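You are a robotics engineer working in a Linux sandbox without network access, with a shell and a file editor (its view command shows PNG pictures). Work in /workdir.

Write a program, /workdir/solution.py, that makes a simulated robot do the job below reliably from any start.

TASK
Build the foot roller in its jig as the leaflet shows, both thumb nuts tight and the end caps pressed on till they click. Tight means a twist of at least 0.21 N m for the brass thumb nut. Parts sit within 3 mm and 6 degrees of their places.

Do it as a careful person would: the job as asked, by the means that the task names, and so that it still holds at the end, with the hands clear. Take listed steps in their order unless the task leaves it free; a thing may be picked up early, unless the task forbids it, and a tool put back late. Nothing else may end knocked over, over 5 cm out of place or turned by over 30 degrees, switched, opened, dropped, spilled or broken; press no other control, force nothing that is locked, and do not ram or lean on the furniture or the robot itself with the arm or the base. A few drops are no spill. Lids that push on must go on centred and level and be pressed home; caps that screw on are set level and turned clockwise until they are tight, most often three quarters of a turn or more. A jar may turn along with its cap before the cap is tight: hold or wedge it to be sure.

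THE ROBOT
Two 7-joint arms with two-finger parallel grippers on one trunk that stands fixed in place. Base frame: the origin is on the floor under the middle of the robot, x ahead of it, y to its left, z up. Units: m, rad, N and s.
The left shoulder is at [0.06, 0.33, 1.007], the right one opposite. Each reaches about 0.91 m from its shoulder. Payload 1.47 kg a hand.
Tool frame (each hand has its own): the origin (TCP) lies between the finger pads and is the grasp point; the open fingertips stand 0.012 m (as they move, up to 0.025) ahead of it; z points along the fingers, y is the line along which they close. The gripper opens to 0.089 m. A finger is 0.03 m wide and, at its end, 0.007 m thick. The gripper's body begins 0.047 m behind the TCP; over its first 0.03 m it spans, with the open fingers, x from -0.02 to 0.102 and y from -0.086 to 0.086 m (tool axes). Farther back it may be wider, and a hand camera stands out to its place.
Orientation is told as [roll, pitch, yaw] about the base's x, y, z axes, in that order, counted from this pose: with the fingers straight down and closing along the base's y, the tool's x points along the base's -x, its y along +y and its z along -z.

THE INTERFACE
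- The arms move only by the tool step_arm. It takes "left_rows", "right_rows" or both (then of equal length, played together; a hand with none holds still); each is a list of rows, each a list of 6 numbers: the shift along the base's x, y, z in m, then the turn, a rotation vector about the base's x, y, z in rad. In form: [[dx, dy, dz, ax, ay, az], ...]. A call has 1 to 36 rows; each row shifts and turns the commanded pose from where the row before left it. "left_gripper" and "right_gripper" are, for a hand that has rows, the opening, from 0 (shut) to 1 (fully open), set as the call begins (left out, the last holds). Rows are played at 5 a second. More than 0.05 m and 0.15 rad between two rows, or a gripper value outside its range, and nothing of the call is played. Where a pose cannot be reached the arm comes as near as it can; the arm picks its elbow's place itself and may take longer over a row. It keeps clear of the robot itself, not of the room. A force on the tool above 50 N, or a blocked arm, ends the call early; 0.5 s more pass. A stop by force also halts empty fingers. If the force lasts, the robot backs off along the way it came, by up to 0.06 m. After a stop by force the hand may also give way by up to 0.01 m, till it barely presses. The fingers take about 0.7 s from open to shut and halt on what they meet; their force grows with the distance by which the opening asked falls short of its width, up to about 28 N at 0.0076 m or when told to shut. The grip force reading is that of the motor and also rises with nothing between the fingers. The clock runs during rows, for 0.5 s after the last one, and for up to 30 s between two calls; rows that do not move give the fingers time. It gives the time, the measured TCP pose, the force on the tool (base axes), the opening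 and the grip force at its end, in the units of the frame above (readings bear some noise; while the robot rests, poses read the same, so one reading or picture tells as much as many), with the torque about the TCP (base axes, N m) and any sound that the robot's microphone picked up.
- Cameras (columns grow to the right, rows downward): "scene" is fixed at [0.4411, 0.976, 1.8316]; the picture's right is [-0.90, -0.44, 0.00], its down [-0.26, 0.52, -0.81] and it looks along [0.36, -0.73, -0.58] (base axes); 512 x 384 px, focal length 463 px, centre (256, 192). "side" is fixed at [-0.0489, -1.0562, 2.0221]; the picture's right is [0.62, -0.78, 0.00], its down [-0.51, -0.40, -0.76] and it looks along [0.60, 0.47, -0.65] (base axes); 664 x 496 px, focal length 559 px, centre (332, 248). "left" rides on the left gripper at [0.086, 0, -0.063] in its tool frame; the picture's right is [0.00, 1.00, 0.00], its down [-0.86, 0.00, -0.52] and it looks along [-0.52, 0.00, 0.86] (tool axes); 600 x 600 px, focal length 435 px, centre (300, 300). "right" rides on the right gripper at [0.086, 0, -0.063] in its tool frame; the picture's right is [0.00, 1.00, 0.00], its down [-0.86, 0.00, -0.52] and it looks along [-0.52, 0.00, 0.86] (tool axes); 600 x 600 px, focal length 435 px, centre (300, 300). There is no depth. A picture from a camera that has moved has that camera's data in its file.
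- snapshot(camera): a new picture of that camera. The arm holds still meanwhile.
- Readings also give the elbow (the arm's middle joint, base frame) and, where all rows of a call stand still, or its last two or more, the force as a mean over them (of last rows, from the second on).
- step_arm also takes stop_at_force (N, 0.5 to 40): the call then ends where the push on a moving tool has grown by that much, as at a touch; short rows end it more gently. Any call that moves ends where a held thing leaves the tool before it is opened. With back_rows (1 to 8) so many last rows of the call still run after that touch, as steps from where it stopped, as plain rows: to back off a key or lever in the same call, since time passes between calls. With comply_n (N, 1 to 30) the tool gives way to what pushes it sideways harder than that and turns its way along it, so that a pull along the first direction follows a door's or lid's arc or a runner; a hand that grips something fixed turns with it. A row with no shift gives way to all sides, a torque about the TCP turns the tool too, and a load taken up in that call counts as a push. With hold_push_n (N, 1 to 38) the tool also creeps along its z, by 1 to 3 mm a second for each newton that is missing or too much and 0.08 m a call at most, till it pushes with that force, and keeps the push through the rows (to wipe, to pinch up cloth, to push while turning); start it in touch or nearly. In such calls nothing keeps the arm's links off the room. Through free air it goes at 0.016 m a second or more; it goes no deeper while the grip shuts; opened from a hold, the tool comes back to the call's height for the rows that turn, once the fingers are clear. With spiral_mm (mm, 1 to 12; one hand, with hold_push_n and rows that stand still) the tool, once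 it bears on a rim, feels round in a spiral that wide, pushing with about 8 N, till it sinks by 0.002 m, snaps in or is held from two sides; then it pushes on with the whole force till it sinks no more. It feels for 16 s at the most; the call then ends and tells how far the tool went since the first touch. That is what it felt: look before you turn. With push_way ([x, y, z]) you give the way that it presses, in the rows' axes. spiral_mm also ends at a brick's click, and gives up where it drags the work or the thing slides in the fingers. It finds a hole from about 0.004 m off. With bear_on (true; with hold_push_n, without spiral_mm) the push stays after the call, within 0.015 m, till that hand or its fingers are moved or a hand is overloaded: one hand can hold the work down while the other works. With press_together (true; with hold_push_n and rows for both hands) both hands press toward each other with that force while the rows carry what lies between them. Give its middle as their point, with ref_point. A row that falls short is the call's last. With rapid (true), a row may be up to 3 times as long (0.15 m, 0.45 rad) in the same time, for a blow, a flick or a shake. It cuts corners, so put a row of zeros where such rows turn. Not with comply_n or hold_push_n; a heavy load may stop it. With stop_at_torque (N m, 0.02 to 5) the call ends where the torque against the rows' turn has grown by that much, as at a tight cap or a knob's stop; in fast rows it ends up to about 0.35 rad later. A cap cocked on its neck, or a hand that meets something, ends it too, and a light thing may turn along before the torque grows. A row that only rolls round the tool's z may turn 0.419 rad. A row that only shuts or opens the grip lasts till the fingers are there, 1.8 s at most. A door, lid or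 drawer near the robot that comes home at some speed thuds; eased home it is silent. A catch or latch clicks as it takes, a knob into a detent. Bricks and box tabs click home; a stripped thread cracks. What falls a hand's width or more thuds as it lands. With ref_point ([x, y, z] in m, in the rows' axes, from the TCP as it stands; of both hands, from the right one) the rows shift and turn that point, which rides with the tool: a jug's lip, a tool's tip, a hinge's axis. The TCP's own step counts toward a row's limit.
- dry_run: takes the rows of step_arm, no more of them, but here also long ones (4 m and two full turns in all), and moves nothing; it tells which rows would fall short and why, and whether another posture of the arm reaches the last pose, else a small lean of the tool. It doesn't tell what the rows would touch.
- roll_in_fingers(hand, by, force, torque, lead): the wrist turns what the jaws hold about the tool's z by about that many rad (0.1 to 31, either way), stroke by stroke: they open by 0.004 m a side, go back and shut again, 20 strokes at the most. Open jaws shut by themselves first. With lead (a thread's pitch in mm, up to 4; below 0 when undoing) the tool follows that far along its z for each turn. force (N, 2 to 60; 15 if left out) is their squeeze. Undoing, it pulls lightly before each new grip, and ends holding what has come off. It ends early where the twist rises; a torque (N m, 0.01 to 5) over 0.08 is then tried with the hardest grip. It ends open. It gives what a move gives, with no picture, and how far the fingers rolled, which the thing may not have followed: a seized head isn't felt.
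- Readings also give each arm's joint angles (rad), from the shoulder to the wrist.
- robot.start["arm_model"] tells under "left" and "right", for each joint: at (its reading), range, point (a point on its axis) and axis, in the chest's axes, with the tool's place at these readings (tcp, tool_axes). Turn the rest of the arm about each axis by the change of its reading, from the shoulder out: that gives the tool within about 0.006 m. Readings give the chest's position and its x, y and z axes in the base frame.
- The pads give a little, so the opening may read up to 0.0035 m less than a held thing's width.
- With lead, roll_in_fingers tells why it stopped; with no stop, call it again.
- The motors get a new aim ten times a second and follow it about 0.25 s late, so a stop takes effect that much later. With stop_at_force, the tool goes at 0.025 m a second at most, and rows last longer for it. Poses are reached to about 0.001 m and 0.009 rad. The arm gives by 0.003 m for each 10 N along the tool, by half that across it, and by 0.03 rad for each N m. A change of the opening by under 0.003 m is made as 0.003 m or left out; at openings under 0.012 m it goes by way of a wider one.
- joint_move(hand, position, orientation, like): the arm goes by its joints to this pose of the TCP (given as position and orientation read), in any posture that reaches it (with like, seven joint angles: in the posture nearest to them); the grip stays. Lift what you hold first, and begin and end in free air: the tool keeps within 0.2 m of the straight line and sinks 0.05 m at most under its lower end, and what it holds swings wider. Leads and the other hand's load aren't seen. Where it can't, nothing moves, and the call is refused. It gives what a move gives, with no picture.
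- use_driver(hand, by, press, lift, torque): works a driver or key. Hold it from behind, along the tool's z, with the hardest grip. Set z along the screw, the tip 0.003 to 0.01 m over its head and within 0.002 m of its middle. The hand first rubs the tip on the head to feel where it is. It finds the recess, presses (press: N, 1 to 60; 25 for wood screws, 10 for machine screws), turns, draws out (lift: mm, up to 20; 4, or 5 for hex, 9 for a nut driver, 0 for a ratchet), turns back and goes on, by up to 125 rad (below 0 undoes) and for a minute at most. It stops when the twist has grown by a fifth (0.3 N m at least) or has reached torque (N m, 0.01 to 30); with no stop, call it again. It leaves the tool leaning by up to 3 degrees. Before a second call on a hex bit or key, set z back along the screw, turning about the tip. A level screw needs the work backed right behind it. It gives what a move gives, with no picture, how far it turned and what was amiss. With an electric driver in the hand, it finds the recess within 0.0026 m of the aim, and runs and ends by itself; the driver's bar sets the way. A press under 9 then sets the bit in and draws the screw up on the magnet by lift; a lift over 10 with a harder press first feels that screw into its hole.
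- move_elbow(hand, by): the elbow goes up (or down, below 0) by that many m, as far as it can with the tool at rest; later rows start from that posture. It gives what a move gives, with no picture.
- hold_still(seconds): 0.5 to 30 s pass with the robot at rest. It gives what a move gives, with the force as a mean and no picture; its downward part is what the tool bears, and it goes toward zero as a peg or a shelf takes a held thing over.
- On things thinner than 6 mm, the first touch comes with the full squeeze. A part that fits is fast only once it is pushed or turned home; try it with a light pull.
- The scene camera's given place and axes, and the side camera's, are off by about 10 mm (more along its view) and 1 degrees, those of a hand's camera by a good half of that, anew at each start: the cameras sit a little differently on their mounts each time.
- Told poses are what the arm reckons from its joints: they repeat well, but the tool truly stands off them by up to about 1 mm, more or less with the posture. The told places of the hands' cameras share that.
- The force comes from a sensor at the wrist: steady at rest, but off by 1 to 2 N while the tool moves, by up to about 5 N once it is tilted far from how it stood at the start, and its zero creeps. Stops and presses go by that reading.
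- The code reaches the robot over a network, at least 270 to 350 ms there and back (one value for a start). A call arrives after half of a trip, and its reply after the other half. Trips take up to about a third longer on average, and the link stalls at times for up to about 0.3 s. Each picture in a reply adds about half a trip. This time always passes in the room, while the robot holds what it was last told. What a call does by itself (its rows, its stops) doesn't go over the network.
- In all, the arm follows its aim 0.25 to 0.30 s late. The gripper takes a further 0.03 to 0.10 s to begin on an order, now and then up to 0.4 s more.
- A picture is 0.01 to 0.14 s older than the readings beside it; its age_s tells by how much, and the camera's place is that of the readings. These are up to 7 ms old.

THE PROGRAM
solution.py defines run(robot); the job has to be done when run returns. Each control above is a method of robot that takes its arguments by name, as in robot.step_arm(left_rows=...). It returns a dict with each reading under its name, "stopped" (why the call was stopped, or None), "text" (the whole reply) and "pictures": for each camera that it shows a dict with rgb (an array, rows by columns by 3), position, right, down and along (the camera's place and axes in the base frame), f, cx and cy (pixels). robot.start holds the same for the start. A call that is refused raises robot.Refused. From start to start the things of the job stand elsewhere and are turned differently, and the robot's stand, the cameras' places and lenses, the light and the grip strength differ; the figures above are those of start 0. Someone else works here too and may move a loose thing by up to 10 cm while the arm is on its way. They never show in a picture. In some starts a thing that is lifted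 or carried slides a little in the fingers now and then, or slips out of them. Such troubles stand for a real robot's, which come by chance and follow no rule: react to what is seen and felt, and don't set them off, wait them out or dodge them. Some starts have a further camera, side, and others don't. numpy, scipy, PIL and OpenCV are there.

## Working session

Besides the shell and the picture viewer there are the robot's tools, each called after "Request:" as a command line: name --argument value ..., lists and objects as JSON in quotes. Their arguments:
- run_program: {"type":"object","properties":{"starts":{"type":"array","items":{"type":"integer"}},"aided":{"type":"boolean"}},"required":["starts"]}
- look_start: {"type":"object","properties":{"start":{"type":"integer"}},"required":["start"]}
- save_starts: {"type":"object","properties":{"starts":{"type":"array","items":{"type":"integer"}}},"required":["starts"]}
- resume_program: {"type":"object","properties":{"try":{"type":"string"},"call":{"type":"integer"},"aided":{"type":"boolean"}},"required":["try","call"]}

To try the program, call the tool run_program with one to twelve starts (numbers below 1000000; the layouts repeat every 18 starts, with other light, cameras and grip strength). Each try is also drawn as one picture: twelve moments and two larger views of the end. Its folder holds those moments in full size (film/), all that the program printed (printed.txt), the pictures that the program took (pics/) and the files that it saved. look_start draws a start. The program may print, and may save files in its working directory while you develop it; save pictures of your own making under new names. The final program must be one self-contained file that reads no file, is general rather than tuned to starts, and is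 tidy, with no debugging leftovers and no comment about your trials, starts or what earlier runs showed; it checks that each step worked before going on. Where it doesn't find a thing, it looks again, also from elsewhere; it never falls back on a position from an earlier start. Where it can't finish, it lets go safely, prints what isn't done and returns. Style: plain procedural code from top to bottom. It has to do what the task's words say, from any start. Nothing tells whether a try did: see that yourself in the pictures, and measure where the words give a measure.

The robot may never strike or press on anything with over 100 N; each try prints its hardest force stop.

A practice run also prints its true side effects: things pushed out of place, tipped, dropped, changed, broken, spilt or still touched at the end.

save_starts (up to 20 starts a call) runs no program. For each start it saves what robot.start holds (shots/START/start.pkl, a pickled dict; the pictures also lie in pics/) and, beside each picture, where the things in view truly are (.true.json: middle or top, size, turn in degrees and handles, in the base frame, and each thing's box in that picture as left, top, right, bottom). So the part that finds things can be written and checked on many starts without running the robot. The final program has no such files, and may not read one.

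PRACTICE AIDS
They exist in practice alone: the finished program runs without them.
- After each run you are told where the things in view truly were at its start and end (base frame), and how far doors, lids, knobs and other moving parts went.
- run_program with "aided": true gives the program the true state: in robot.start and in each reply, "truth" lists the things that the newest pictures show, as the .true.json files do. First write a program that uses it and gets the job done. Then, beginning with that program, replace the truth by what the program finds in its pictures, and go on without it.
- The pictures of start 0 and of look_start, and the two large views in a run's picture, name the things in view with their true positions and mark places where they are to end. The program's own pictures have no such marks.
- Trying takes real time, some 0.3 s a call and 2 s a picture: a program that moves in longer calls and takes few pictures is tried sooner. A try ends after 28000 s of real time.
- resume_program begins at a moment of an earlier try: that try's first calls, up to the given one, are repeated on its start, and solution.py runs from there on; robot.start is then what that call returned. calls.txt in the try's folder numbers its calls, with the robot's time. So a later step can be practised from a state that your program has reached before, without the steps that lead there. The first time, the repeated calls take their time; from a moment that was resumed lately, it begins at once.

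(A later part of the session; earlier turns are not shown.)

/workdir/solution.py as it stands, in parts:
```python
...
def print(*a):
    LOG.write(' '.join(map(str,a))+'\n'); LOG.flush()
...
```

Request:
run_program --starts '[18,19,20,39,22,23,24,25,27,28,29,30]' --aided true

```text
start 18: the program ran to its end; ended at 96 s after 53 calls; force stops 0; side effects: none; picture: runs/013_start18/film.png
truly, at the start (base frame, m): ribbed roller middle [0.648, 0.2, 0.768], turned -81.0 degrees; studded roller middle [0.734, 0.142, 0.768], turned -81.0 degrees; studded roller middle [0.678, -0.541, 0.768], turned -90.0 degrees; ribbed roller middle [0.682, -0.01, 0.768], turned -81.0 degrees; studded roller middle [0.678, -0.399, 0.768], turned -90.0 degrees; jade roller middle [0.628, 0.129, 0.768], turned -135.0 degrees; jade roller middle [0.764, 0.068, 0.768], turned -168.0 degrees; studded roller middle [0.678, -0.612, 0.768], turned -90.0 degrees; ribbed roller middle [0.705, 0.201, 0.768], turned 94.0 degrees; studded roller middle [0.678, -0.47, 0.768], turned -90.0 degrees; studded roller middle [0.671, 0.06, 0.768], turned -81.0 degrees; ribbed roller middle [0.757, 0.002, 0.768], turned -81.0 degrees; side bar middle [0.76, -0.505, 0.757], turned -90.0 degrees; brass thumb nut middle [0.608, -0.399, 0.758], turned 90.0 degrees; black end cap middle [0.587, -0.522, 0.757], turned 134.0 degrees; brass thumb nut middle [0.608, -0.47, 0.758], turned 90.0 degrees
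truly, at the end (base frame, m): ribbed roller middle [0.648, 0.2, 0.768], turned -81.0 degrees; studded roller middle [0.734, 0.142, 0.768], turned -81.0 degrees; studded roller middle [0.678, -0.541, 0.768], turned -90.0 degrees; ribbed roller middle [0.682, -0.01, 0.768], turned -81.0 degrees; studded roller middle [0.678, -0.399, 0.768], turned -90.0 degrees; jade roller middle [0.628, 0.129, 0.768], turned -135.0 degrees; jade roller middle [0.764, 0.068, 0.768], turned -168.0 degrees; studded roller middle [0.678, -0.612, 0.768], turned -90.0 degrees; ribbed roller middle [0.705, 0.201, 0.768], turned 94.0 degrees; studded roller middle [0.678, -0.47, 0.768], turned -90.0 degrees; studded roller middle [0.671, 0.06, 0.768], turned -81.0 degrees; ribbed roller middle [0.757, 0.002, 0.768], turned -81.0 degrees; side bar middle [0.76, -0.505, 0.757], turned -90.0 degrees; brass thumb nut middle [0.608, -0.399, 0.758], turned 90.0 degrees; black end cap middle [0.587, -0.522, 0.757], turned 134.0 degrees; brass thumb nut middle [0.608, -0.47, 0.758], turned 90.0 degrees

start 19: the program ran to its end; ended at 86 s after 53 calls; force stops 0; side effects: none; picture: runs/013_start19/film.png
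truly, at the start (base frame, m): ribbed roller middle [0.652, 0.211, 0.768], turned -90.0 degrees; studded roller middle [0.728, 0.14, 0.768], turned -90.0 degrees; studded roller middle [0.678, -0.541, 0.768], turned -90.0 degrees; ribbed roller middle [0.652, -0.002, 0.768], turned -90.0 degrees; studded roller middle [0.678, -0.399, 0.768], turned -90.0 degrees; jade roller middle [0.652, 0.14, 0.768], turned -90.0 degrees; jade roller middle [0.796, 0.09, 0.759], turned 103.0 degrees; studded roller middle [0.657, -0.611, 0.768], turned -168.0 degrees; ribbed roller middle [0.751, 0.197, 0.768], turned -177.0 degrees; studded roller middle [0.678, -0.47, 0.768], turned -90.0 degrees; studded roller middle [0.652, 0.069, 0.768], turned -90.0 degrees; ribbed roller middle [0.728, -0.002, 0.768], turned -90.0 degrees; side bar middle [0.76, -0.505, 0.757], turned -90.0 degrees; brass thumb nut middle [0.608, -0.399, 0.758], turned 90.0 degrees; black end cap middle [0.611, -0.523, 0.757], turned -103.0 degrees; brass thumb nut middle [0.608, -0.47, 0.758], turned 90.0 degrees
truly, at the end (base frame, m): ribbed roller middle [0.652, 0.211, 0.768], turned -90.0 degrees; studded roller middle [0.728, 0.14, 0.768], turned -90.0 degrees; studded roller middle [0.678, -0.541, 0.768], turned -90.0 degrees; ribbed roller middle [0.652, -0.002, 0.768], turned -90.0 degrees; studded roller middle [0.678, -0.399, 0.768], turned -90.0 degrees; jade roller middle [0.652, 0.14, 0.768], turned -90.0 degrees; jade roller middle [0.796, 0.09, 0.759], turned 103.0 degrees; studded roller middle [0.657, -0.611, 0.768], turned -168.0 degrees; ribbed roller middle [0.751, 0.197, 0.768], turned -177.0 degrees; studded roller middle [0.678, -0.47, 0.768], turned -90.0 degrees; studded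 roller middle [0.652, 0.069, 0.768], turned -90.0 degrees; ribbed roller middle [0.728, -0.002, 0.768], turned -90.0 degrees; side bar middle [0.76, -0.505, 0.757], turned -90.0 degrees; brass thumb nut middle [0.608, -0.399, 0.758], turned 90.0 degrees; black end cap middle [0.611, -0.523, 0.757], turned -103.0 degrees; brass thumb nut middle [0.608, -0.47, 0.758], turned 90.0 degrees

start 20: the program ran to its end; ended at 96 s after 53 calls; force stops 0; side effects: none; picture: runs/013_start20/film.png
truly, at the start (base frame, m): ribbed roller middle [0.505, 0.305, 0.768], turned -91.0 degrees; studded roller middle [0.565, 0.243, 0.768], turned -125.0 degrees; studded roller middle [0.528, -0.441, 0.768], turned -90.0 degrees; ribbed roller middle [0.5, 0.092, 0.768], turned -91.0 degrees; studded roller middle [0.528, -0.299, 0.768], turned -90.0 degrees; jade roller middle [0.503, 0.234, 0.768], turned -91.0 degrees; jade roller middle [0.595, 0.15, 0.768], turned 58.0 degrees; studded roller middle [0.523, -0.502, 0.768], turned -156.0 degrees; ribbed roller middle [0.581, 0.304, 0.768], turned -91.0 degrees; studded roller middle [0.528, -0.37, 0.768], turned -90.0 degrees; studded roller middle [0.502, 0.163, 0.768], turned -91.0 degrees; ribbed roller middle [0.576, 0.091, 0.768], turned -91.0 degrees; side bar middle [0.61, -0.405, 0.757], turned -90.0 degrees; brass thumb nut middle [0.458, -0.299, 0.758], turned 90.0 degrees; black end cap middle [0.458, -0.441, 0.757], turned 90.0 degrees; brass thumb nut middle [0.458, -0.37, 0.758], turned 90.0 degrees
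truly, at the end (base frame, m): ribbed roller middle [0.505, 0.305, 0.768], turned -91.0 degrees; studded roller middle [0.565, 0.243, 0.768], turned -125.0 degrees; studded roller middle [0.528, -0.441, 0.768], turned -90.0 degrees; ribbed roller middle [0.5, 0.092, 0.768], turned -91.0 degrees; studded roller middle [0.507, -0.321, 0.768], turned -91.0 degrees; jade roller middle [0.503, 0.234, 0.768], turned -91.0 degrees; jade roller middle [0.595, 0.15, 0.768], turned 58.0 degrees; studded roller middle [0.523, -0.502, 0.768], turned -156.0 degrees; ribbed roller middle [0.581, 0.304, 0.768], turned -91.0 degrees; studded roller middle [0.528, -0.37, 0.768], turned -90.0 degrees; studded roller middle [0.502, 0.163, 0.768], turned -91.0 degrees; ribbed roller middle [0.576, 0.091, 0.768], turned -91.0 degrees; side bar middle [0.61, -0.405, 0.757], turned -90.0 degrees; brass thumb nut middle [0.458, -0.299, 0.758], turned 90.0 degrees; black end cap middle [0.458, -0.441, 0.757], turned 90.0 degrees; brass thumb nut middle [0.458, -0.37, 0.758], turned 90.0 degrees

start 39: the program ran to its end; ended at 110 s after 63 calls; force stops 0; side effects: none; picture: runs/013_start39/film.png
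truly, at the start (base frame, m): ribbed roller middle [0.592, 0.27, 0.768], turned -88.0 degrees; studded roller middle [0.673, 0.119, 0.768], turned 32.0 degrees; studded roller middle [0.628, -0.491, 0.768], turned -90.0 degrees; ribbed roller middle [0.6, 0.057, 0.768], turned -88.0 degrees; studded roller middle [0.628, -0.349, 0.768], turned -90.0 degrees; jade roller middle [0.531, 0.194, 0.759], turned -108.0 degrees; jade roller middle [0.745, 0.132, 0.759], turned 151.0 degrees; studded roller middle [0.628, -0.562, 0.768], turned -90.0 degrees; ribbed roller middle [0.665, 0.203, 0.768], turned 42.0 degrees; studded roller middle [0.628, -0.42, 0.768], turned -90.0 degrees; studded roller middle [0.597, 0.128, 0.768], turned -88.0 degrees; ribbed roller middle [0.691, 0.048, 0.768], turned 136.0 degrees; side bar middle [0.702, -0.564, 0.757], turned -82.0 degrees; brass thumb nut middle [0.558, -0.349, 0.758], turned 90.0 degrees; black end cap middle [0.558, -0.491, 0.757], turned 90.0 degrees; brass thumb nut middle [0.558, -0.42, 0.758], turned 90.0 degrees
truly, at the end (base frame, m): ribbed roller middle [0.592, 0.27, 0.768], turned -88.0 degrees; studded roller middle [0.673, 0.119, 0.768], turned 32.0 degrees; studded roller middle [0.628, -0.491, 0.768], turned -90.0 degrees; ribbed roller middle [0.6, 0.057, 0.768], turned -88.0 degrees; studded roller middle [0.628, -0.349, 0.768], turned -90.0 degrees; jade roller middle [0.531, 0.194, 0.759], turned -108.0 degrees; jade roller middle [0.745, 0.132, 0.759], turned 151.0 degrees; studded roller middle [0.628, -0.562, 0.768], turned -90.0 degrees; ribbed roller middle [0.665, 0.203, 0.768], turned 42.0 degrees; studded roller middle [0.628, -0.42, 0.768], turned -90.0 degrees; studded roller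 middle [0.597, 0.128, 0.768], turned -88.0 degrees; ribbed roller middle [0.691, 0.048, 0.768], turned 136.0 degrees; side bar middle [0.702, -0.564, 0.757], turned -82.0 degrees; brass thumb nut middle [0.558, -0.349, 0.758], turned 90.0 degrees; black end cap middle [0.558, -0.491, 0.757], turned 90.0 degrees; brass thumb nut middle [0.558, -0.42, 0.758], turned 90.0 degrees

start 22: the program ran to its end; ended at 90 s after 53 calls; force stops 0; side effects: none; picture: runs/013_start22/film.png
truly, at the start (base frame, m): ribbed roller middle [0.496, 0.213, 0.768], turned -90.0 degrees; studded roller middle [0.598, 0.156, 0.768], turned -170.0 degrees; studded roller middle [0.528, -0.541, 0.768], turned -90.0 degrees; ribbed roller middle [0.496, 0.0, 0.768], turned -90.0 degrees; studded roller middle [0.528, -0.399, 0.768], turned -90.0 degrees; jade roller middle [0.516, 0.142, 0.768], turned -180.0 degrees; jade roller middle [0.572, 0.071, 0.768], turned -90.0 degrees; studded roller middle [0.528, -0.612, 0.768], turned -90.0 degrees; ribbed roller middle [0.572, 0.213, 0.768], turned -90.0 degrees; studded roller middle [0.528, -0.47, 0.768], turned -90.0 degrees; studded roller middle [0.496, 0.071, 0.768], turned -90.0 degrees; ribbed roller middle [0.572, 0.0, 0.768], turned -90.0 degrees; side bar middle [0.61, -0.505, 0.757], turned -90.0 degrees; brass thumb nut middle [0.458, -0.399, 0.758], turned 90.0 degrees; black end cap middle [0.458, -0.541, 0.757], turned 90.0 degrees; brass thumb nut middle [0.458, -0.47, 0.758], turned 90.0 degrees
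truly, at the end (base frame, m): ribbed roller middle [0.496, 0.213, 0.768], turned -90.0 degrees; studded roller middle [0.598, 0.156, 0.768], turned -170.0 degrees; studded roller middle [0.528, -0.541, 0.768], turned -90.0 degrees; ribbed roller middle [0.496, 0.0, 0.768], turned -90.0 degrees; studded roller middle [0.528, -0.399, 0.768], turned -90.0 degrees; jade roller middle [0.516, 0.142, 0.768], turned -180.0 degrees; jade roller middle [0.572, 0.071, 0.768], turned -90.0 degrees; studded roller middle [0.528, -0.612, 0.768], turned -90.0 degrees; ribbed roller middle [0.572, 0.213, 0.768], turned -90.0 degrees; studded roller middle [0.528, -0.47, 0.768], turned -90.0 degrees; studded roller middle [0.496, 0.071, 0.768], turned -90.0 degrees; ribbed roller middle [0.572, 0.0, 0.768], turned -90.0 degrees; side bar middle [0.61, -0.505, 0.757], turned -90.0 degrees; brass thumb nut middle [0.458, -0.399, 0.758], turned 90.0 degrees; black end cap middle [0.458, -0.541, 0.757], turned 90.0 degrees; brass thumb nut middle [0.458, -0.47, 0.758], turned 90.0 degrees

start 23: the program ran to its end; ended at 109 s after 63 calls; force stops 0; side effects: none; picture: runs/013_start23/film.png
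truly, at the start (base frame, m): ribbed roller middle [0.662, 0.411, 0.768], turned -93.0 degrees; studded roller middle [0.786, 0.285, 0.763], turned 98.0 degrees; studded roller middle [0.678, -0.351, 0.768], turned -21.0 degrees; ribbed roller middle [0.649, 0.198, 0.768], turned -93.0 degrees; studded roller middle [0.678, -0.199, 0.768], turned -90.0 degrees; jade roller middle [0.658, 0.34, 0.768], turned -93.0 degrees; jade roller middle [0.729, 0.264, 0.768], turned -93.0 degrees; studded roller middle [0.66, -0.444, 0.768], turned 174.0 degrees; ribbed roller middle [0.749, 0.35, 0.768], turned 132.0 degrees; studded roller middle [0.678, -0.27, 0.768], turned -90.0 degrees; studded roller middle [0.653, 0.269, 0.768], turned -93.0 degrees; ribbed roller middle [0.725, 0.193, 0.768], turned -93.0 degrees; side bar middle [0.76, -0.305, 0.757], turned -90.0 degrees; brass thumb nut middle [0.608, -0.199, 0.758], turned 90.0 degrees; black end cap middle [0.608, -0.341, 0.757], turned 90.0 degrees; brass thumb nut middle [0.608, -0.27, 0.758], turned 90.0 degrees
truly, at the end (base frame, m): ribbed roller middle [0.662, 0.411, 0.768], turned -93.0 degrees; studded roller middle [0.786, 0.285, 0.763], turned 98.0 degrees; studded roller middle [0.678, -0.351, 0.768], turned -21.0 degrees; ribbed roller middle [0.649, 0.198, 0.768], turned -93.0 degrees; studded roller middle [0.678, -0.199, 0.768], turned -90.0 degrees; jade roller middle [0.658, 0.34, 0.768], turned -93.0 degrees; jade roller middle [0.729, 0.264, 0.768], turned -93.0 degrees; studded roller middle [0.66, -0.444, 0.768], turned 174.0 degrees; ribbed roller middle [0.749, 0.35, 0.768], turned 132.0 degrees; studded roller middle [0.678, -0.27, 0.768], turned -90.0 degrees; studded roller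 middle [0.653, 0.269, 0.768], turned -93.0 degrees; ribbed roller middle [0.725, 0.193, 0.768], turned -93.0 degrees; side bar middle [0.76, -0.305, 0.757], turned -90.0 degrees; brass thumb nut middle [0.608, -0.199, 0.758], turned 90.0 degrees; black end cap middle [0.608, -0.341, 0.757], turned 90.0 degrees; brass thumb nut middle [0.608, -0.27, 0.758], turned 90.0 degrees

start 24: the program ran to its end; ended at 94 s after 53 calls; force stops 0; side effects: none; picture: runs/013_start24/film.png
truly, at the start (base frame, m): ribbed roller middle [0.588, 0.353, 0.768], turned -102.0 degrees; studded roller middle [0.674, 0.339, 0.768], turned -89.0 degrees; studded roller middle [0.628, -0.341, 0.768], turned -90.0 degrees; ribbed roller middle [0.599, 0.196, 0.768], turned -89.0 degrees; studded roller middle [0.628, -0.199, 0.768], turned -90.0 degrees; jade roller middle [0.676, 0.398, 0.768], turned 20.0 degrees; jade roller middle [0.675, 0.268, 0.768], turned -89.0 degrees; studded roller middle [0.681, -0.434, 0.768], turned -93.0 degrees; ribbed roller middle [0.731, 0.302, 0.759], turned 87.0 degrees; studded roller middle [0.628, -0.27, 0.768], turned -90.0 degrees; studded roller middle [0.599, 0.267, 0.768], turned -89.0 degrees; ribbed roller middle [0.702, 0.2, 0.768], turned -3.0 degrees; side bar middle [0.72, -0.279, 0.757], turned -78.0 degrees; brass thumb nut middle [0.558, -0.199, 0.758], turned 90.0 degrees; black end cap middle [0.558, -0.341, 0.757], turned 90.0 degrees; brass thumb nut middle [0.558, -0.27, 0.758], turned 90.0 degrees
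truly, at the end (base frame, m): ribbed roller middle [0.588, 0.353, 0.768], turned -102.0 degrees; studded roller middle [0.674, 0.339, 0.768], turned -89.0 degrees; studded roller middle [0.628, -0.341, 0.768], turned -90.0 degrees; ribbed roller middle [0.599, 0.196, 0.768], turned -89.0 degrees; studded roller middle [0.628, -0.199, 0.768], turned -90.0 degrees; jade roller middle [0.676, 0.398, 0.768], turned 20.0 degrees; jade roller middle [0.675, 0.268, 0.768], turned -89.0 degrees; studded roller middle [0.681, -0.434, 0.768], turned -93.0 degrees; ribbed roller middle [0.731, 0.302, 0.759], turned 87.0 degrees; studded roller middle [0.628, -0.27, 0.768], turned -90.0 degrees; studded roller middle [0.599, 0.267, 0.768], turned -89.0 degrees; ribbed roller middle [0.702, 0.2, 0.768], turned -3.0 degrees; side bar middle [0.72, -0.279, 0.757], turned -78.0 degrees; brass thumb nut middle [0.558, -0.199, 0.758], turned 90.0 degrees; black end cap middle [0.558, -0.341, 0.757], turned 90.0 degrees; brass thumb nut middle [0.558, -0.27, 0.758], turned 90.0 degrees

start 25: the program ran to its end; ended at 107 s after 63 calls; force stops 0; side effects: none; picture: runs/013_start25/film.png
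truly, at the start (base frame, m): ribbed roller middle [0.553, 0.303, 0.768], turned -92.0 degrees; studded roller middle [0.627, 0.23, 0.768], turned -92.0 degrees; studded roller middle [0.578, -0.441, 0.768], turned -90.0 degrees; ribbed roller middle [0.546, 0.09, 0.768], turned -92.0 degrees; studded roller middle [0.578, -0.299, 0.768], turned -90.0 degrees; jade roller middle [0.551, 0.232, 0.768], turned -92.0 degrees; jade roller middle [0.728, 0.168, 0.759], turned -107.0 degrees; studded roller middle [0.562, -0.503, 0.768], turned 13.0 degrees; ribbed roller middle [0.629, 0.301, 0.768], turned -92.0 degrees; studded roller middle [0.578, -0.37, 0.768], turned -90.0 degrees; studded roller middle [0.548, 0.161, 0.768], turned -92.0 degrees; ribbed roller middle [0.622, 0.088, 0.768], turned -92.0 degrees; side bar middle [0.66, -0.405, 0.757], turned -90.0 degrees; brass thumb nut middle [0.508, -0.299, 0.758], turned 90.0 degrees; black end cap middle [0.508, -0.441, 0.757], turned 90.0 degrees; brass thumb nut middle [0.508, -0.37, 0.758], turned 90.0 degrees
truly, at the end (base frame, m): ribbed roller middle [0.553, 0.303, 0.768], turned -92.0 degrees; studded roller middle [0.627, 0.23, 0.768], turned -92.0 degrees; studded roller middle [0.578, -0.441, 0.768], turned -90.0 degrees; ribbed roller middle [0.546, 0.09, 0.768], turned -92.0 degrees; studded roller middle [0.578, -0.299, 0.768], turned -90.0 degrees; jade roller middle [0.578, 0.22, 0.768], turned -93.0 degrees; jade roller middle [0.728, 0.168, 0.759], turned -107.0 degrees; studded roller middle [0.562, -0.503, 0.768], turned 13.0 degrees; ribbed roller middle [0.629, 0.301, 0.768], turned -92.0 degrees; studded roller middle [0.578, -0.37, 0.768], turned -90.0 degrees; studded roller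 middle [0.548, 0.161, 0.768], turned -92.0 degrees; ribbed roller middle [0.622, 0.088, 0.768], turned -92.0 degrees; side bar middle [0.66, -0.405, 0.757], turned -90.0 degrees; brass thumb nut middle [0.508, -0.299, 0.758], turned 90.0 degrees; black end cap middle [0.508, -0.441, 0.757], turned 90.0 degrees; brass thumb nut middle [0.508, -0.37, 0.758], turned 90.0 degrees

start 27: the program ran to its end; ended at 96 s after 53 calls; force stops 0; side effects: none; picture: runs/013_start27/film.png
truly, at the start (base frame, m): ribbed roller middle [0.575, 0.202, 0.768], turned -123.0 degrees; studded roller middle [0.682, 0.209, 0.768], turned 22.0 degrees; studded roller middle [0.628, -0.541, 0.768], turned -90.0 degrees; ribbed roller middle [0.602, -0.002, 0.768], turned -90.0 degrees; studded roller middle [0.628, -0.399, 0.768], turned -90.0 degrees; jade roller middle [0.602, 0.14, 0.768], turned -90.0 degrees; jade roller middle [0.678, 0.069, 0.768], turned -90.0 degrees; studded roller middle [0.612, -0.629, 0.768], turned 175.0 degrees; ribbed roller middle [0.743, 0.081, 0.759], turned -93.0 degrees; studded roller middle [0.628, -0.47, 0.768], turned -90.0 degrees; studded roller middle [0.602, 0.069, 0.768], turned -90.0 degrees; ribbed roller middle [0.706, -0.013, 0.768], turned 54.0 degrees; side bar middle [0.71, -0.505, 0.757], turned -90.0 degrees; brass thumb nut middle [0.558, -0.399, 0.758], turned 90.0 degrees; black end cap middle [0.558, -0.541, 0.757], turned 90.0 degrees; brass thumb nut middle [0.558, -0.47, 0.758], turned 90.0 degrees
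truly, at the end (base frame, m): ribbed roller middle [0.575, 0.202, 0.768], turned -123.0 degrees; studded roller middle [0.682, 0.209, 0.768], turned 22.0 degrees; studded roller middle [0.628, -0.541, 0.768], turned -90.0 degrees; ribbed roller middle [0.602, -0.002, 0.768], turned -90.0 degrees; studded roller middle [0.628, -0.399, 0.768], turned -90.0 degrees; jade roller middle [0.602, 0.14, 0.768], turned -90.0 degrees; jade roller middle [0.678, 0.069, 0.768], turned -90.0 degrees; studded roller middle [0.612, -0.629, 0.768], turned 175.0 degrees; ribbed roller middle [0.743, 0.081, 0.759], turned -93.0 degrees; studded roller middle [0.628, -0.47, 0.768], turned -90.0 degrees; studded roller middle [0.602, 0.069, 0.768], turned -90.0 degrees; ribbed roller middle [0.706, -0.013, 0.768], turned 54.0 degrees; side bar middle [0.71, -0.505, 0.757], turned -90.0 degrees; brass thumb nut middle [0.558, -0.399, 0.758], turned 90.0 degrees; black end cap middle [0.601, -0.584, 0.757], turned 89.0 degrees; brass thumb nut middle [0.558, -0.47, 0.758], turned 90.0 degrees

start 28: the program ran to its end; ended at 119 s after 63 calls; force stops 0; side effects: none; picture: runs/013_start28/film.png
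truly, at the start (base frame, m): ribbed roller middle [0.615, 0.411, 0.768], turned -96.0 degrees; studded roller middle [0.684, 0.333, 0.768], turned -96.0 degrees; studded roller middle [0.625, -0.329, 0.768], turned 60.0 degrees; ribbed roller middle [0.595, 0.199, 0.768], turned -96.0 degrees; studded roller middle [0.628, -0.199, 0.768], turned -90.0 degrees; jade roller middle [0.618, 0.352, 0.768], turned 97.0 degrees; jade roller middle [0.748, 0.254, 0.759], turned -74.0 degrees; studded roller middle [0.614, -0.401, 0.768], turned 176.0 degrees; ribbed roller middle [0.703, 0.414, 0.768], turned 26.0 degrees; studded roller middle [0.628, -0.27, 0.768], turned -90.0 degrees; studded roller middle [0.602, 0.27, 0.768], turned -96.0 degrees; ribbed roller middle [0.671, 0.192, 0.768], turned -96.0 degrees; side bar middle [0.71, -0.305, 0.757], turned -90.0 degrees; brass thumb nut middle [0.558, -0.199, 0.758], turned 90.0 degrees; black end cap middle [0.558, -0.341, 0.757], turned 90.0 degrees; brass thumb nut middle [0.558, -0.27, 0.758], turned 90.0 degrees
truly, at the end (base frame, m): ribbed roller middle [0.615, 0.411, 0.768], turned -96.0 degrees; studded roller middle [0.684, 0.333, 0.768], turned -96.0 degrees; studded roller middle [0.625, -0.329, 0.768], turned 60.0 degrees; ribbed roller middle [0.595, 0.199, 0.768], turned -96.0 degrees; studded roller middle [0.628, -0.199, 0.768], turned -90.0 degrees; jade roller middle [0.618, 0.352, 0.768], turned 97.0 degrees; jade roller middle [0.748, 0.254, 0.759], turned -74.0 degrees; studded roller middle [0.614, -0.401, 0.768], turned 176.0 degrees; ribbed roller middle [0.703, 0.414, 0.768], turned 26.0 degrees; studded roller middle [0.628, -0.27, 0.768], turned -90.0 degrees; studded roller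 middle [0.602, 0.27, 0.768], turned -96.0 degrees; ribbed roller middle [0.671, 0.192, 0.768], turned -96.0 degrees; side bar middle [0.71, -0.305, 0.757], turned -90.0 degrees; brass thumb nut middle [0.558, -0.199, 0.758], turned 90.0 degrees; black end cap middle [0.558, -0.341, 0.757], turned 90.0 degrees; brass thumb nut middle [0.558, -0.27, 0.758], turned 90.0 degrees

start 29: the program ran to its end; ended at 118 s after 63 calls; force stops 0; side effects: none; picture: runs/013_start29/film.png
truly, at the start (base frame, m): ribbed roller middle [0.602, 0.211, 0.768], turned -90.0 degrees; studded roller middle [0.678, 0.14, 0.768], turned -90.0 degrees; studded roller middle [0.642, -0.554, 0.768], turned 176.0 degrees; ribbed roller middle [0.602, -0.002, 0.768], turned -90.0 degrees; studded roller middle [0.628, -0.399, 0.768], turned -90.0 degrees; jade roller middle [0.602, 0.14, 0.768], turned -90.0 degrees; jade roller middle [0.678, 0.069, 0.768], turned -90.0 degrees; studded roller middle [0.628, -0.612, 0.768], turned -90.0 degrees; ribbed roller middle [0.734, 0.219, 0.763], turned 100.0 degrees; studded roller middle [0.628, -0.47, 0.768], turned -90.0 degrees; studded roller middle [0.602, 0.069, 0.768], turned -90.0 degrees; ribbed roller middle [0.697, -0.009, 0.768], turned -123.0 degrees; side bar middle [0.71, -0.505, 0.757], turned -90.0 degrees; brass thumb nut middle [0.558, -0.399, 0.758], turned 90.0 degrees; black end cap middle [0.558, -0.541, 0.757], turned 90.0 degrees; brass thumb nut middle [0.558, -0.47, 0.758], turned 90.0 degrees
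truly, at the end (base frame, m): ribbed roller middle [0.602, 0.211, 0.768], turned -90.0 degrees; studded roller middle [0.678, 0.14, 0.768], turned -90.0 degrees; studded roller middle [0.642, -0.554, 0.768], turned 176.0 degrees; ribbed roller middle [0.602, -0.002, 0.768], turned -90.0 degrees; studded roller middle [0.628, -0.399, 0.768], turned -90.0 degrees; jade roller middle [0.602, 0.14, 0.768], turned -90.0 degrees; jade roller middle [0.678, 0.069, 0.768], turned -90.0 degrees; studded roller middle [0.628, -0.612, 0.768], turned -90.0 degrees; ribbed roller middle [0.734, 0.219, 0.763], turned 100.0 degrees; studded roller middle [0.628, -0.47, 0.768], turned -90.0 degrees; studded roller middle [0.602, 0.069, 0.768], turned -90.0 degrees; ribbed roller middle [0.697, -0.009, 0.768], turned -123.0 degrees; side bar middle [0.71, -0.505, 0.757], turned -90.0 degrees; brass thumb nut middle [0.558, -0.399, 0.758], turned 90.0 degrees; black end cap middle [0.558, -0.541, 0.757], turned 90.0 degrees; brass thumb nut middle [0.558, -0.47, 0.758], turned 90.0 degrees

start 30: the program ran to its end; ended at 99 s after 53 calls; force stops 0; side effects: none; picture: runs/013_start30/film.png
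truly, at the start (base frame, m): ribbed roller middle [0.746, 0.253, 0.759], turned -117.0 degrees; studded roller middle [0.67, 0.278, 0.768], turned -91.0 degrees; studded roller middle [0.628, -0.391, 0.768], turned -90.0 degrees; ribbed roller middle [0.591, 0.137, 0.768], turned -91.0 degrees; studded roller middle [0.628, -0.249, 0.768], turned -90.0 degrees; jade roller middle [0.594, 0.279, 0.768], turned -91.0 degrees; jade roller middle [0.655, 0.211, 0.768], turned 84.0 degrees; studded roller middle [0.628, -0.462, 0.768], turned -90.0 degrees; ribbed roller middle [0.573, 0.335, 0.768], turned -15.0 degrees; studded roller middle [0.628, -0.32, 0.768], turned -90.0 degrees; studded roller middle [0.733, 0.371, 0.759], turned 170.0 degrees; ribbed roller middle [0.667, 0.136, 0.768], turned -91.0 degrees; side bar middle [0.71, -0.355, 0.757], turned -90.0 degrees; brass thumb nut middle [0.558, -0.249, 0.758], turned 90.0 degrees; black end cap middle [0.558, -0.391, 0.757], turned 90.0 degrees; brass thumb nut middle [0.558, -0.32, 0.758], turned 90.0 degrees
truly, at the end (base frame, m): ribbed roller middle [0.746, 0.253, 0.759], turned -117.0 degrees; studded roller middle [0.67, 0.278, 0.768], turned -91.0 degrees; studded roller middle [0.628, -0.391, 0.768], turned -90.0 degrees; ribbed roller middle [0.591, 0.137, 0.768], turned -91.0 degrees; studded roller middle [0.628, -0.249, 0.768], turned -90.0 degrees; jade roller middle [0.594, 0.279, 0.768], turned -91.0 degrees; jade roller middle [0.655, 0.211, 0.768], turned 84.0 degrees; studded roller middle [0.628, -0.462, 0.768], turned -90.0 degrees; ribbed roller middle [0.573, 0.335, 0.768], turned -15.0 degrees; studded roller middle [0.628, -0.32, 0.768], turned -90.0 degrees; studded roller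 middle [0.733, 0.371, 0.759], turned 170.0 degrees; ribbed roller middle [0.667, 0.136, 0.768], turned -91.0 degrees; side bar middle [0.71, -0.355, 0.757], turned -90.0 degrees; brass thumb nut middle [0.558, -0.249, 0.758], turned 90.0 degrees; black end cap middle [0.558, -0.391, 0.757], turned 90.0 degrees; brass thumb nut middle [0.558, -0.32, 0.758], turned 90.0 degrees
```

Request:
run_program --starts '[31,50,33,34,35]' --aided true

```text
start 31: the program ran to its end; ended at 85 s after 53 calls; force stops 0; side effects: none; picture: runs/014_start31/film.png
truly, at the start (base frame, m): ribbed roller middle [0.615, 0.353, 0.768], turned -93.0 degrees; studded roller middle [0.714, 0.277, 0.768], turned -91.0 degrees; studded roller middle [0.628, -0.391, 0.768], turned -90.0 degrees; ribbed roller middle [0.604, 0.141, 0.768], turned -93.0 degrees; studded roller middle [0.628, -0.249, 0.768], turned -90.0 degrees; jade roller middle [0.611, 0.282, 0.768], turned -93.0 degrees; jade roller middle [0.703, 0.211, 0.768], turned 110.0 degrees; studded roller middle [0.628, -0.462, 0.768], turned -90.0 degrees; ribbed roller middle [0.714, 0.338, 0.768], turned 55.0 degrees; studded roller middle [0.628, -0.32, 0.768], turned -90.0 degrees; studded roller middle [0.607, 0.211, 0.768], turned -93.0 degrees; ribbed roller middle [0.679, 0.136, 0.768], turned -93.0 degrees; side bar middle [0.71, -0.355, 0.757], turned -90.0 degrees; brass thumb nut middle [0.558, -0.249, 0.758], turned 90.0 degrees; black end cap middle [0.558, -0.391, 0.757], turned 90.0 degrees; brass thumb nut middle [0.558, -0.32, 0.758], turned 90.0 degrees
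truly, at the end (base frame, m): ribbed roller middle [0.615, 0.353, 0.768], turned -93.0 degrees; studded roller middle [0.714, 0.277, 0.768], turned -91.0 degrees; studded roller middle [0.628, -0.391, 0.768], turned -90.0 degrees; ribbed roller middle [0.604, 0.141, 0.768], turned -93.0 degrees; studded roller middle [0.628, -0.249, 0.768], turned -90.0 degrees; jade roller middle [0.611, 0.282, 0.768], turned -93.0 degrees; jade roller middle [0.703, 0.211, 0.768], turned 110.0 degrees; studded roller middle [0.628, -0.462, 0.768], turned -90.0 degrees; ribbed roller middle [0.714, 0.338, 0.768], turned 55.0 degrees; studded roller middle [0.628, -0.32, 0.768], turned -90.0 degrees; studded roller middle [0.607, 0.211, 0.768], turned -93.0 degrees; ribbed roller middle [0.679, 0.136, 0.768], turned -93.0 degrees; side bar middle [0.71, -0.355, 0.757], turned -90.0 degrees; brass thumb nut middle [0.558, -0.249, 0.758], turned 90.0 degrees; black end cap middle [0.558, -0.391, 0.757], turned 90.0 degrees; brass thumb nut middle [0.558, -0.32, 0.758], turned 90.0 degrees

start 50: the program ran to its end; ended at 144 s after 73 calls; force stops 0; side effects: none; picture: runs/014_start50/film.png
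truly, at the start (base frame, m): ribbed roller middle [0.459, 0.303, 0.764], turned -171.0 degrees; studded roller middle [0.604, 0.238, 0.768], turned 159.0 degrees; studded roller middle [0.505, -0.438, 0.768], turned -117.0 degrees; ribbed roller middle [0.51, 0.098, 0.768], turned -90.0 degrees; studded roller middle [0.528, -0.299, 0.768], turned -90.0 degrees; jade roller middle [0.532, 0.281, 0.768], turned -36.0 degrees; jade roller middle [0.614, 0.167, 0.768], turned 47.0 degrees; studded roller middle [0.515, -0.584, 0.759], turned -173.0 degrees; ribbed roller middle [0.62, 0.322, 0.768], turned -75.0 degrees; studded roller middle [0.528, -0.37, 0.768], turned -90.0 degrees; studded roller middle [0.51, 0.169, 0.768], turned -90.0 degrees; ribbed roller middle [0.586, 0.098, 0.768], turned -90.0 degrees; side bar middle [0.614, -0.464, 0.757], turned -106.0 degrees; brass thumb nut middle [0.458, -0.299, 0.758], turned 90.0 degrees; black end cap middle [0.437, -0.421, 0.757], turned 111.0 degrees; brass thumb nut middle [0.458, -0.37, 0.758], turned 90.0 degrees
truly, at the end (base frame, m): ribbed roller middle [0.459, 0.303, 0.764], turned -171.0 degrees; studded roller middle [0.604, 0.238, 0.768], turned 159.0 degrees; studded roller middle [0.505, -0.438, 0.768], turned -117.0 degrees; ribbed roller middle [0.51, 0.098, 0.768], turned -90.0 degrees; studded roller middle [0.528, -0.299, 0.768], turned -90.0 degrees; jade roller middle [0.532, 0.281, 0.768], turned -36.0 degrees; jade roller middle [0.614, 0.167, 0.768], turned 47.0 degrees; studded roller middle [0.515, -0.584, 0.759], turned -173.0 degrees; ribbed roller middle [0.62, 0.322, 0.768], turned -75.0 degrees; studded roller middle [0.528, -0.37, 0.768], turned -90.0 degrees; studded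 roller middle [0.51, 0.169, 0.768], turned -90.0 degrees; ribbed roller middle [0.586, 0.098, 0.768], turned -90.0 degrees; side bar middle [0.614, -0.464, 0.757], turned -106.0 degrees; brass thumb nut middle [0.458, -0.299, 0.758], turned 90.0 degrees; black end cap middle [0.437, -0.421, 0.757], turned 111.0 degrees; brass thumb nut middle [0.458, -0.37, 0.758], turned 90.0 degrees

start 33: the program ran to its end; ended at 87 s after 53 calls; force stops 0; side effects: none; picture: runs/014_start33/film.png
truly, at the start (base frame, m): ribbed roller middle [0.652, 0.361, 0.768], turned -90.0 degrees; studded roller middle [0.746, 0.29, 0.768], turned -12.0 degrees; studded roller middle [0.678, -0.391, 0.768], turned -90.0 degrees; ribbed roller middle [0.652, 0.148, 0.768], turned -90.0 degrees; studded roller middle [0.678, -0.249, 0.768], turned -90.0 degrees; jade roller middle [0.662, 0.294, 0.768], turned -19.0 degrees; jade roller middle [0.715, 0.209, 0.768], turned 167.0 degrees; studded roller middle [0.678, -0.462, 0.768], turned -90.0 degrees; ribbed roller middle [0.728, 0.361, 0.768], turned -90.0 degrees; studded roller middle [0.678, -0.32, 0.768], turned -90.0 degrees; studded roller middle [0.652, 0.219, 0.768], turned -90.0 degrees; ribbed roller middle [0.728, 0.148, 0.768], turned -90.0 degrees; side bar middle [0.774, -0.331, 0.757], turned 104.0 degrees; brass thumb nut middle [0.608, -0.249, 0.758], turned 90.0 degrees; black end cap middle [0.608, -0.391, 0.757], turned 90.0 degrees; brass thumb nut middle [0.608, -0.32, 0.758], turned 90.0 degrees
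truly, at the end (base frame, m): ribbed roller middle [0.652, 0.361, 0.768], turned -90.0 degrees; studded roller middle [0.746, 0.29, 0.768], turned -12.0 degrees; studded roller middle [0.678, -0.391, 0.768], turned -90.0 degrees; ribbed roller middle [0.652, 0.148, 0.768], turned -90.0 degrees; studded roller middle [0.678, -0.249, 0.768], turned -90.0 degrees; jade roller middle [0.662, 0.294, 0.768], turned -19.0 degrees; jade roller middle [0.715, 0.209, 0.768], turned 167.0 degrees; studded roller middle [0.678, -0.462, 0.768], turned -90.0 degrees; ribbed roller middle [0.728, 0.361, 0.768], turned -90.0 degrees; studded roller middle [0.678, -0.32, 0.768], turned -90.0 degrees; studded roller middle [0.652, 0.219, 0.768], turned -90.0 degrees; ribbed roller middle [0.728, 0.148, 0.768], turned -90.0 degrees; side bar middle [0.774, -0.331, 0.757], turned 104.0 degrees; brass thumb nut middle [0.608, -0.249, 0.758], turned 90.0 degrees; black end cap middle [0.608, -0.391, 0.757], turned 90.0 degrees; brass thumb nut middle [0.608, -0.32, 0.758], turned 90.0 degrees

start 34: the program ran to its end; ended at 114 s after 63 calls; force stops 0; side effects: none; picture: runs/014_start34/film.png
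truly, at the start (base frame, m): ribbed roller middle [0.552, 0.261, 0.768], turned -90.0 degrees; studded roller middle [0.706, 0.173, 0.759], turned 85.0 degrees; studded roller middle [0.578, -0.491, 0.768], turned -90.0 degrees; ribbed roller middle [0.552, 0.048, 0.768], turned -90.0 degrees; studded roller middle [0.578, -0.349, 0.768], turned -90.0 degrees; jade roller middle [0.552, 0.19, 0.768], turned -90.0 degrees; jade roller middle [0.628, 0.119, 0.768], turned -90.0 degrees; studded roller middle [0.578, -0.562, 0.768], turned -90.0 degrees; ribbed roller middle [0.628, 0.261, 0.768], turned -90.0 degrees; studded roller middle [0.578, -0.42, 0.768], turned -90.0 degrees; studded roller middle [0.552, 0.119, 0.768], turned -90.0 degrees; ribbed roller middle [0.628, 0.048, 0.768], turned -90.0 degrees; side bar middle [0.66, -0.455, 0.757], turned -90.0 degrees; brass thumb nut middle [0.508, -0.349, 0.758], turned 90.0 degrees; black end cap middle [0.5, -0.521, 0.757], turned -157.0 degrees; brass thumb nut middle [0.508, -0.42, 0.758], turned 90.0 degrees
truly, at the end (base frame, m): ribbed roller middle [0.552, 0.261, 0.768], turned -90.0 degrees; studded roller middle [0.706, 0.173, 0.759], turned 85.0 degrees; studded roller middle [0.578, -0.491, 0.768], turned -90.0 degrees; ribbed roller middle [0.552, 0.048, 0.768], turned -90.0 degrees; studded roller middle [0.578, -0.349, 0.768], turned -90.0 degrees; jade roller middle [0.552, 0.19, 0.768], turned -90.0 degrees; jade roller middle [0.628, 0.119, 0.768], turned -90.0 degrees; studded roller middle [0.578, -0.562, 0.768], turned -90.0 degrees; ribbed roller middle [0.628, 0.261, 0.768], turned -90.0 degrees; studded roller middle [0.578, -0.42, 0.768], turned -90.0 degrees; studded roller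 middle [0.552, 0.119, 0.768], turned -90.0 degrees; ribbed roller middle [0.628, 0.048, 0.768], turned -90.0 degrees; side bar middle [0.66, -0.455, 0.757], turned -90.0 degrees; brass thumb nut middle [0.508, -0.349, 0.758], turned 90.0 degrees; black end cap middle [0.5, -0.521, 0.757], turned -157.0 degrees; brass thumb nut middle [0.508, -0.42, 0.758], turned 90.0 degrees

start 35: the program ran to its end; ended at 113 s after 62 calls; force stops 0; side effects: none; picture: runs/014_start35/film.png
truly, at the start (base frame, m): ribbed roller middle [0.58, 0.348, 0.768], turned 107.0 degrees; studded roller middle [0.685, 0.293, 0.768], turned -36.0 degrees; studded roller middle [0.628, -0.391, 0.768], turned -90.0 degrees; ribbed roller middle [0.599, 0.143, 0.768], turned -89.0 degrees; studded roller middle [0.628, -0.249, 0.768], turned -90.0 degrees; jade roller middle [0.596, 0.285, 0.768], turned -89.0 degrees; jade roller middle [0.709, 0.202, 0.768], turned 92.0 degrees; studded roller middle [0.614, -0.535, 0.759], turned -2.0 degrees; ribbed roller middle [0.683, 0.361, 0.768], turned 2.0 degrees; studded roller middle [0.628, -0.32, 0.768], turned -90.0 degrees; studded roller middle [0.598, 0.214, 0.768], turned -89.0 degrees; ribbed roller middle [0.675, 0.145, 0.768], turned -89.0 degrees; side bar middle [0.71, -0.355, 0.757], turned -90.0 degrees; brass thumb nut middle [0.558, -0.249, 0.758], turned 90.0 degrees; black end cap middle [0.558, -0.391, 0.757], turned 90.0 degrees; brass thumb nut middle [0.558, -0.32, 0.758], turned 90.0 degrees
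truly, at the end (base frame, m): ribbed roller middle [0.58, 0.348, 0.768], turned 107.0 degrees; studded roller middle [0.685, 0.293, 0.768], turned -36.0 degrees; studded roller middle [0.628, -0.391, 0.768], turned -90.0 degrees; ribbed roller middle [0.599, 0.143, 0.768], turned -89.0 degrees; studded roller middle [0.628, -0.249, 0.768], turned -90.0 degrees; jade roller middle [0.596, 0.285, 0.768], turned -89.0 degrees; jade roller middle [0.709, 0.202, 0.768], turned 92.0 degrees; studded roller middle [0.614, -0.535, 0.759], turned -2.0 degrees; ribbed roller middle [0.683, 0.361, 0.768], turned 2.0 degrees; studded roller middle [0.628, -0.32, 0.768], turned -90.0 degrees; studded roller middle [0.598, 0.214, 0.768], turned -89.0 degrees; ribbed roller middle [0.675, 0.145, 0.768], turned -89.0 degrees; side bar middle [0.71, -0.355, 0.757], turned -90.0 degrees; brass thumb nut middle [0.558, -0.249, 0.758], turned 90.0 degrees; black end cap middle [0.558, -0.391, 0.757], turned 90.0 degrees; brass thumb nut middle [0.558, -0.32, 0.758], turned 90.0 degrees
```

```bash
cd /workdir
grep -hE 'REF|reach' runs/01[34]_start*/log.txt | cut -c1-220; python3 - <<'E'
import pickle,cv2,numpy as np,glob
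fs=sorted(glob.glob('runs/01[234]_start*/data.pkl'),key=lambda f:int(f.split('start')[1].split('/')[0])%18)
ims=[]
for f in fs:
    S,T=pickle.load(open(f,'rb'))
    im=cv2.imdecode([s for s in S if s['tag']=='leaflet'][0]['pic']['rgb'],1)
    ims.append(cv2.resize(im[:480],None,fx=.55,fy=.55,interpolation=cv2.INTER_AREA))
cv2.imwrite('tmp/a.png',np.vstack([np.hstack(ims[k:k+6]) for k in (0,6,12)])[...,::-1])
E
```

```text
REFUSED right [ 0.5596 -0.4119  0.9398] it found no way there; nothing moved
```

View /workdir/tmp/a.png

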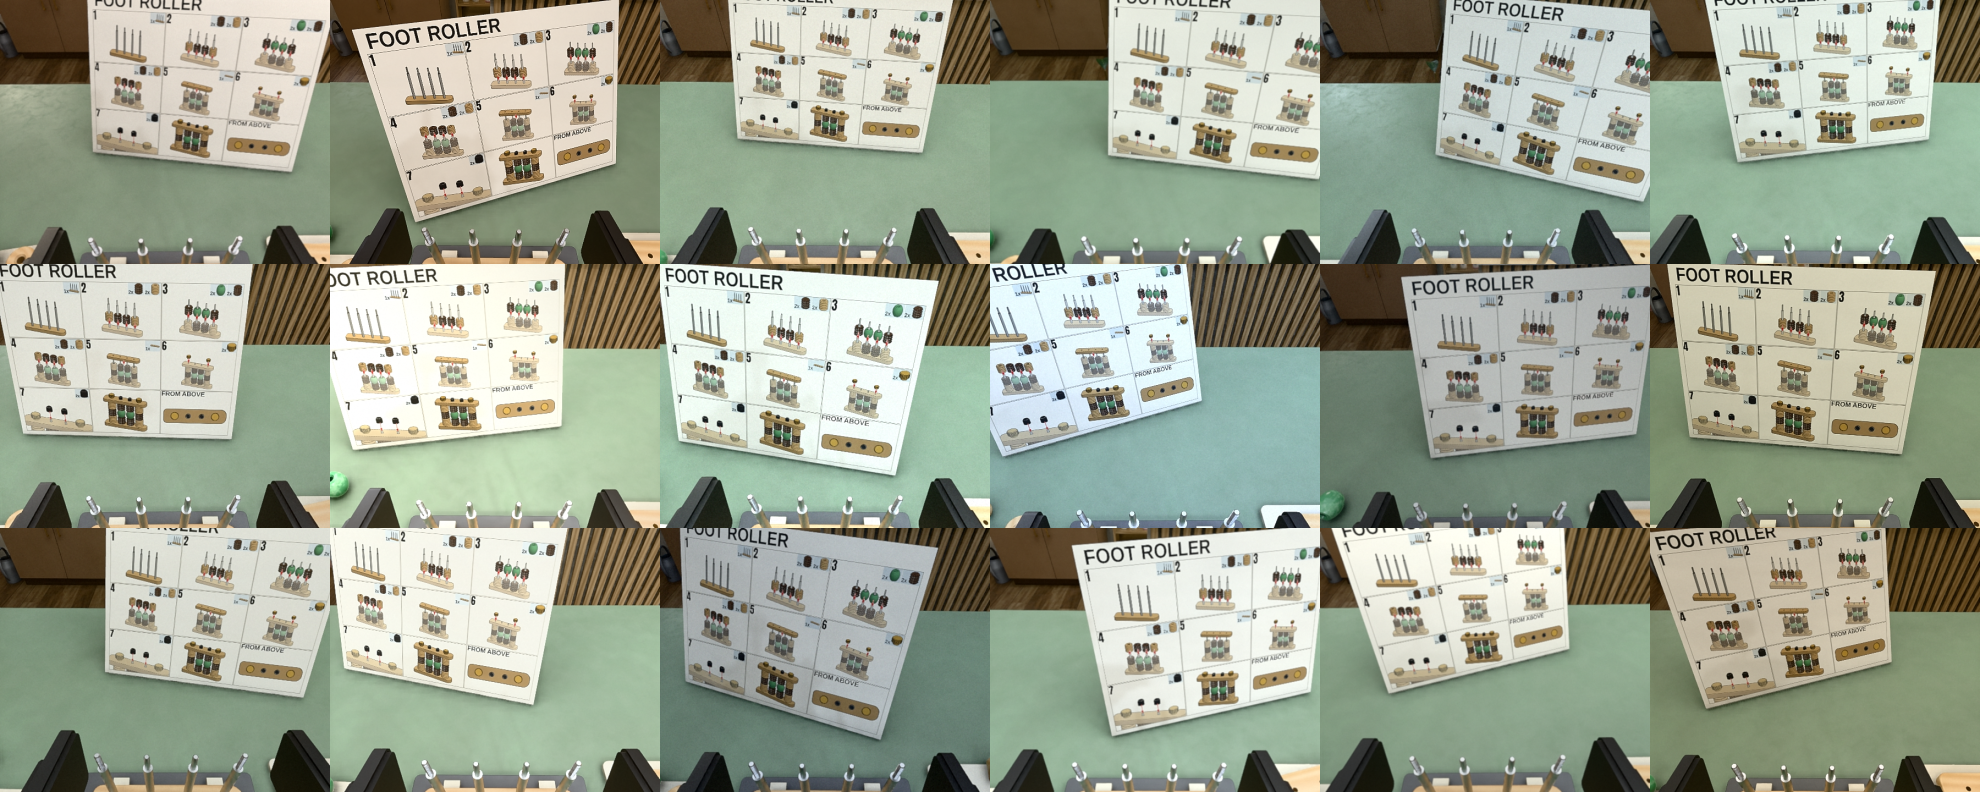

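```bash
cd /workdir
cat > tmp/data.py <<'E'
import pickle,cv2,numpy as np,glob
def load(i):
    f=[f for f in glob.glob('/workdir/runs/01[234]_start*/data.pkl') if int(f.split('start')[1].split('/')[0])%18==i][0]
    S,T=pickle.load(open(f,'rb'))
    for s in S: s['pic']['rgb']=cv2.imdecode(s['pic']['rgb'],1)
    return S,T
def grid(ims,n,path='/workdir/tmp/a.png',f=1):
    ims=list(ims); ims+=[ims[0]*0]*(-len(ims)%n)
    g=np.vstack([np.hstack(ims[k:k+n]) for k in range(0,len(ims),n)])
    if f!=1: g=cv2.resize(g,None,fx=f,fy=f,interpolation=cv2.INTER_AREA)
    cv2.imwrite(path,g[...,::-1] if g.ndim==3 else g)
E
python3 - <<'E'
import sys; sys.path.insert(0,'tmp')
from data import *
ims=[]
for i in range(18):
    S,T=load(i)
    out=[]
    for h in ('right','left'):
        c=[]
        for s in S:
            if s['hand']!=h or s['tag']=='leaflet': continue
            im=s['pic']['rgb'][::4,::4].reshape(-1,3).astype(float)+1
            m=(im[:,1]/im[:,0]>1.08)&(im[:,1]>60)
            c.append(np.median(im[m],0))
        c=np.array(c); out+=[c.mean(0).round(),c.std(0).round()]
    print(i,*out)
    if i in(0,4,7,9,10,14):
        sv=[s for s in S if s['tag']=='survey']; ims+=[sv[1]['pic']['rgb'][100:500],sv[3]['pic']['rgb'][100:500]]
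grid(ims,4,f=.8)
E
```

```text
0 [137. 154. 130.] [7. 7. 6.] [122. 144. 118.] [7. 8. 8.]
1 [127. 141. 114.] [6. 6. 6.] [123. 135. 108.] [5. 6. 4.]
2 [142. 165. 139.] [10. 11.  9.] [146. 170. 144.] [5. 6. 5.]
3 [140. 167. 142.] [ 9. 11.  9.] [125. 153. 130.] [6. 7. 7.]
4 [122. 150. 133.] [6. 7. 6.] [152. 176. 153.] [8. 9. 8.]
5 [133. 162. 140.] [17. 20. 18.] [125. 149. 128.] [8. 9. 8.]
6 [141. 163. 139.] [ 9. 10.  9.] [151. 170. 142.] [10. 11. 10.]
7 [193. 217. 181.] [10. 11. 10.] [159. 174. 140.] [ 9. 10.  9.]
8 [151. 185. 162.] [ 8. 10.  9.] [141. 170. 144.] [8. 8. 8.]
9 [138. 175. 170.] [10. 11. 11.] [140. 168. 156.] [6. 7. 7.]
10 [113. 135. 118.] [7. 8. 7.] [129. 156. 139.] [6. 8. 7.]
11 [132. 151. 118.] [ 9. 10.  8.] [130. 158. 137.] [10. 12. 11.]
12 [122. 143. 121.] [11. 12. 11.] [126. 171. 155.] [5. 6. 6.]
13 [154. 177. 151.] [11. 13. 11.] [169. 184. 151.] [9. 9. 8.]
14 [103. 127. 115.] [5. 6. 5.] [120. 145. 128.] [6. 7. 6.]
15 [139. 165. 142.] [11. 12. 11.] [139. 162. 139.] [6. 7. 6.]
16 [146. 171. 145.] [12. 13. 11.] [141. 161. 136.] [9. 9. 8.]
17 [132. 147. 114.] [10. 11.  9.] [136. 156. 122.] [6. 7. 5.]
```

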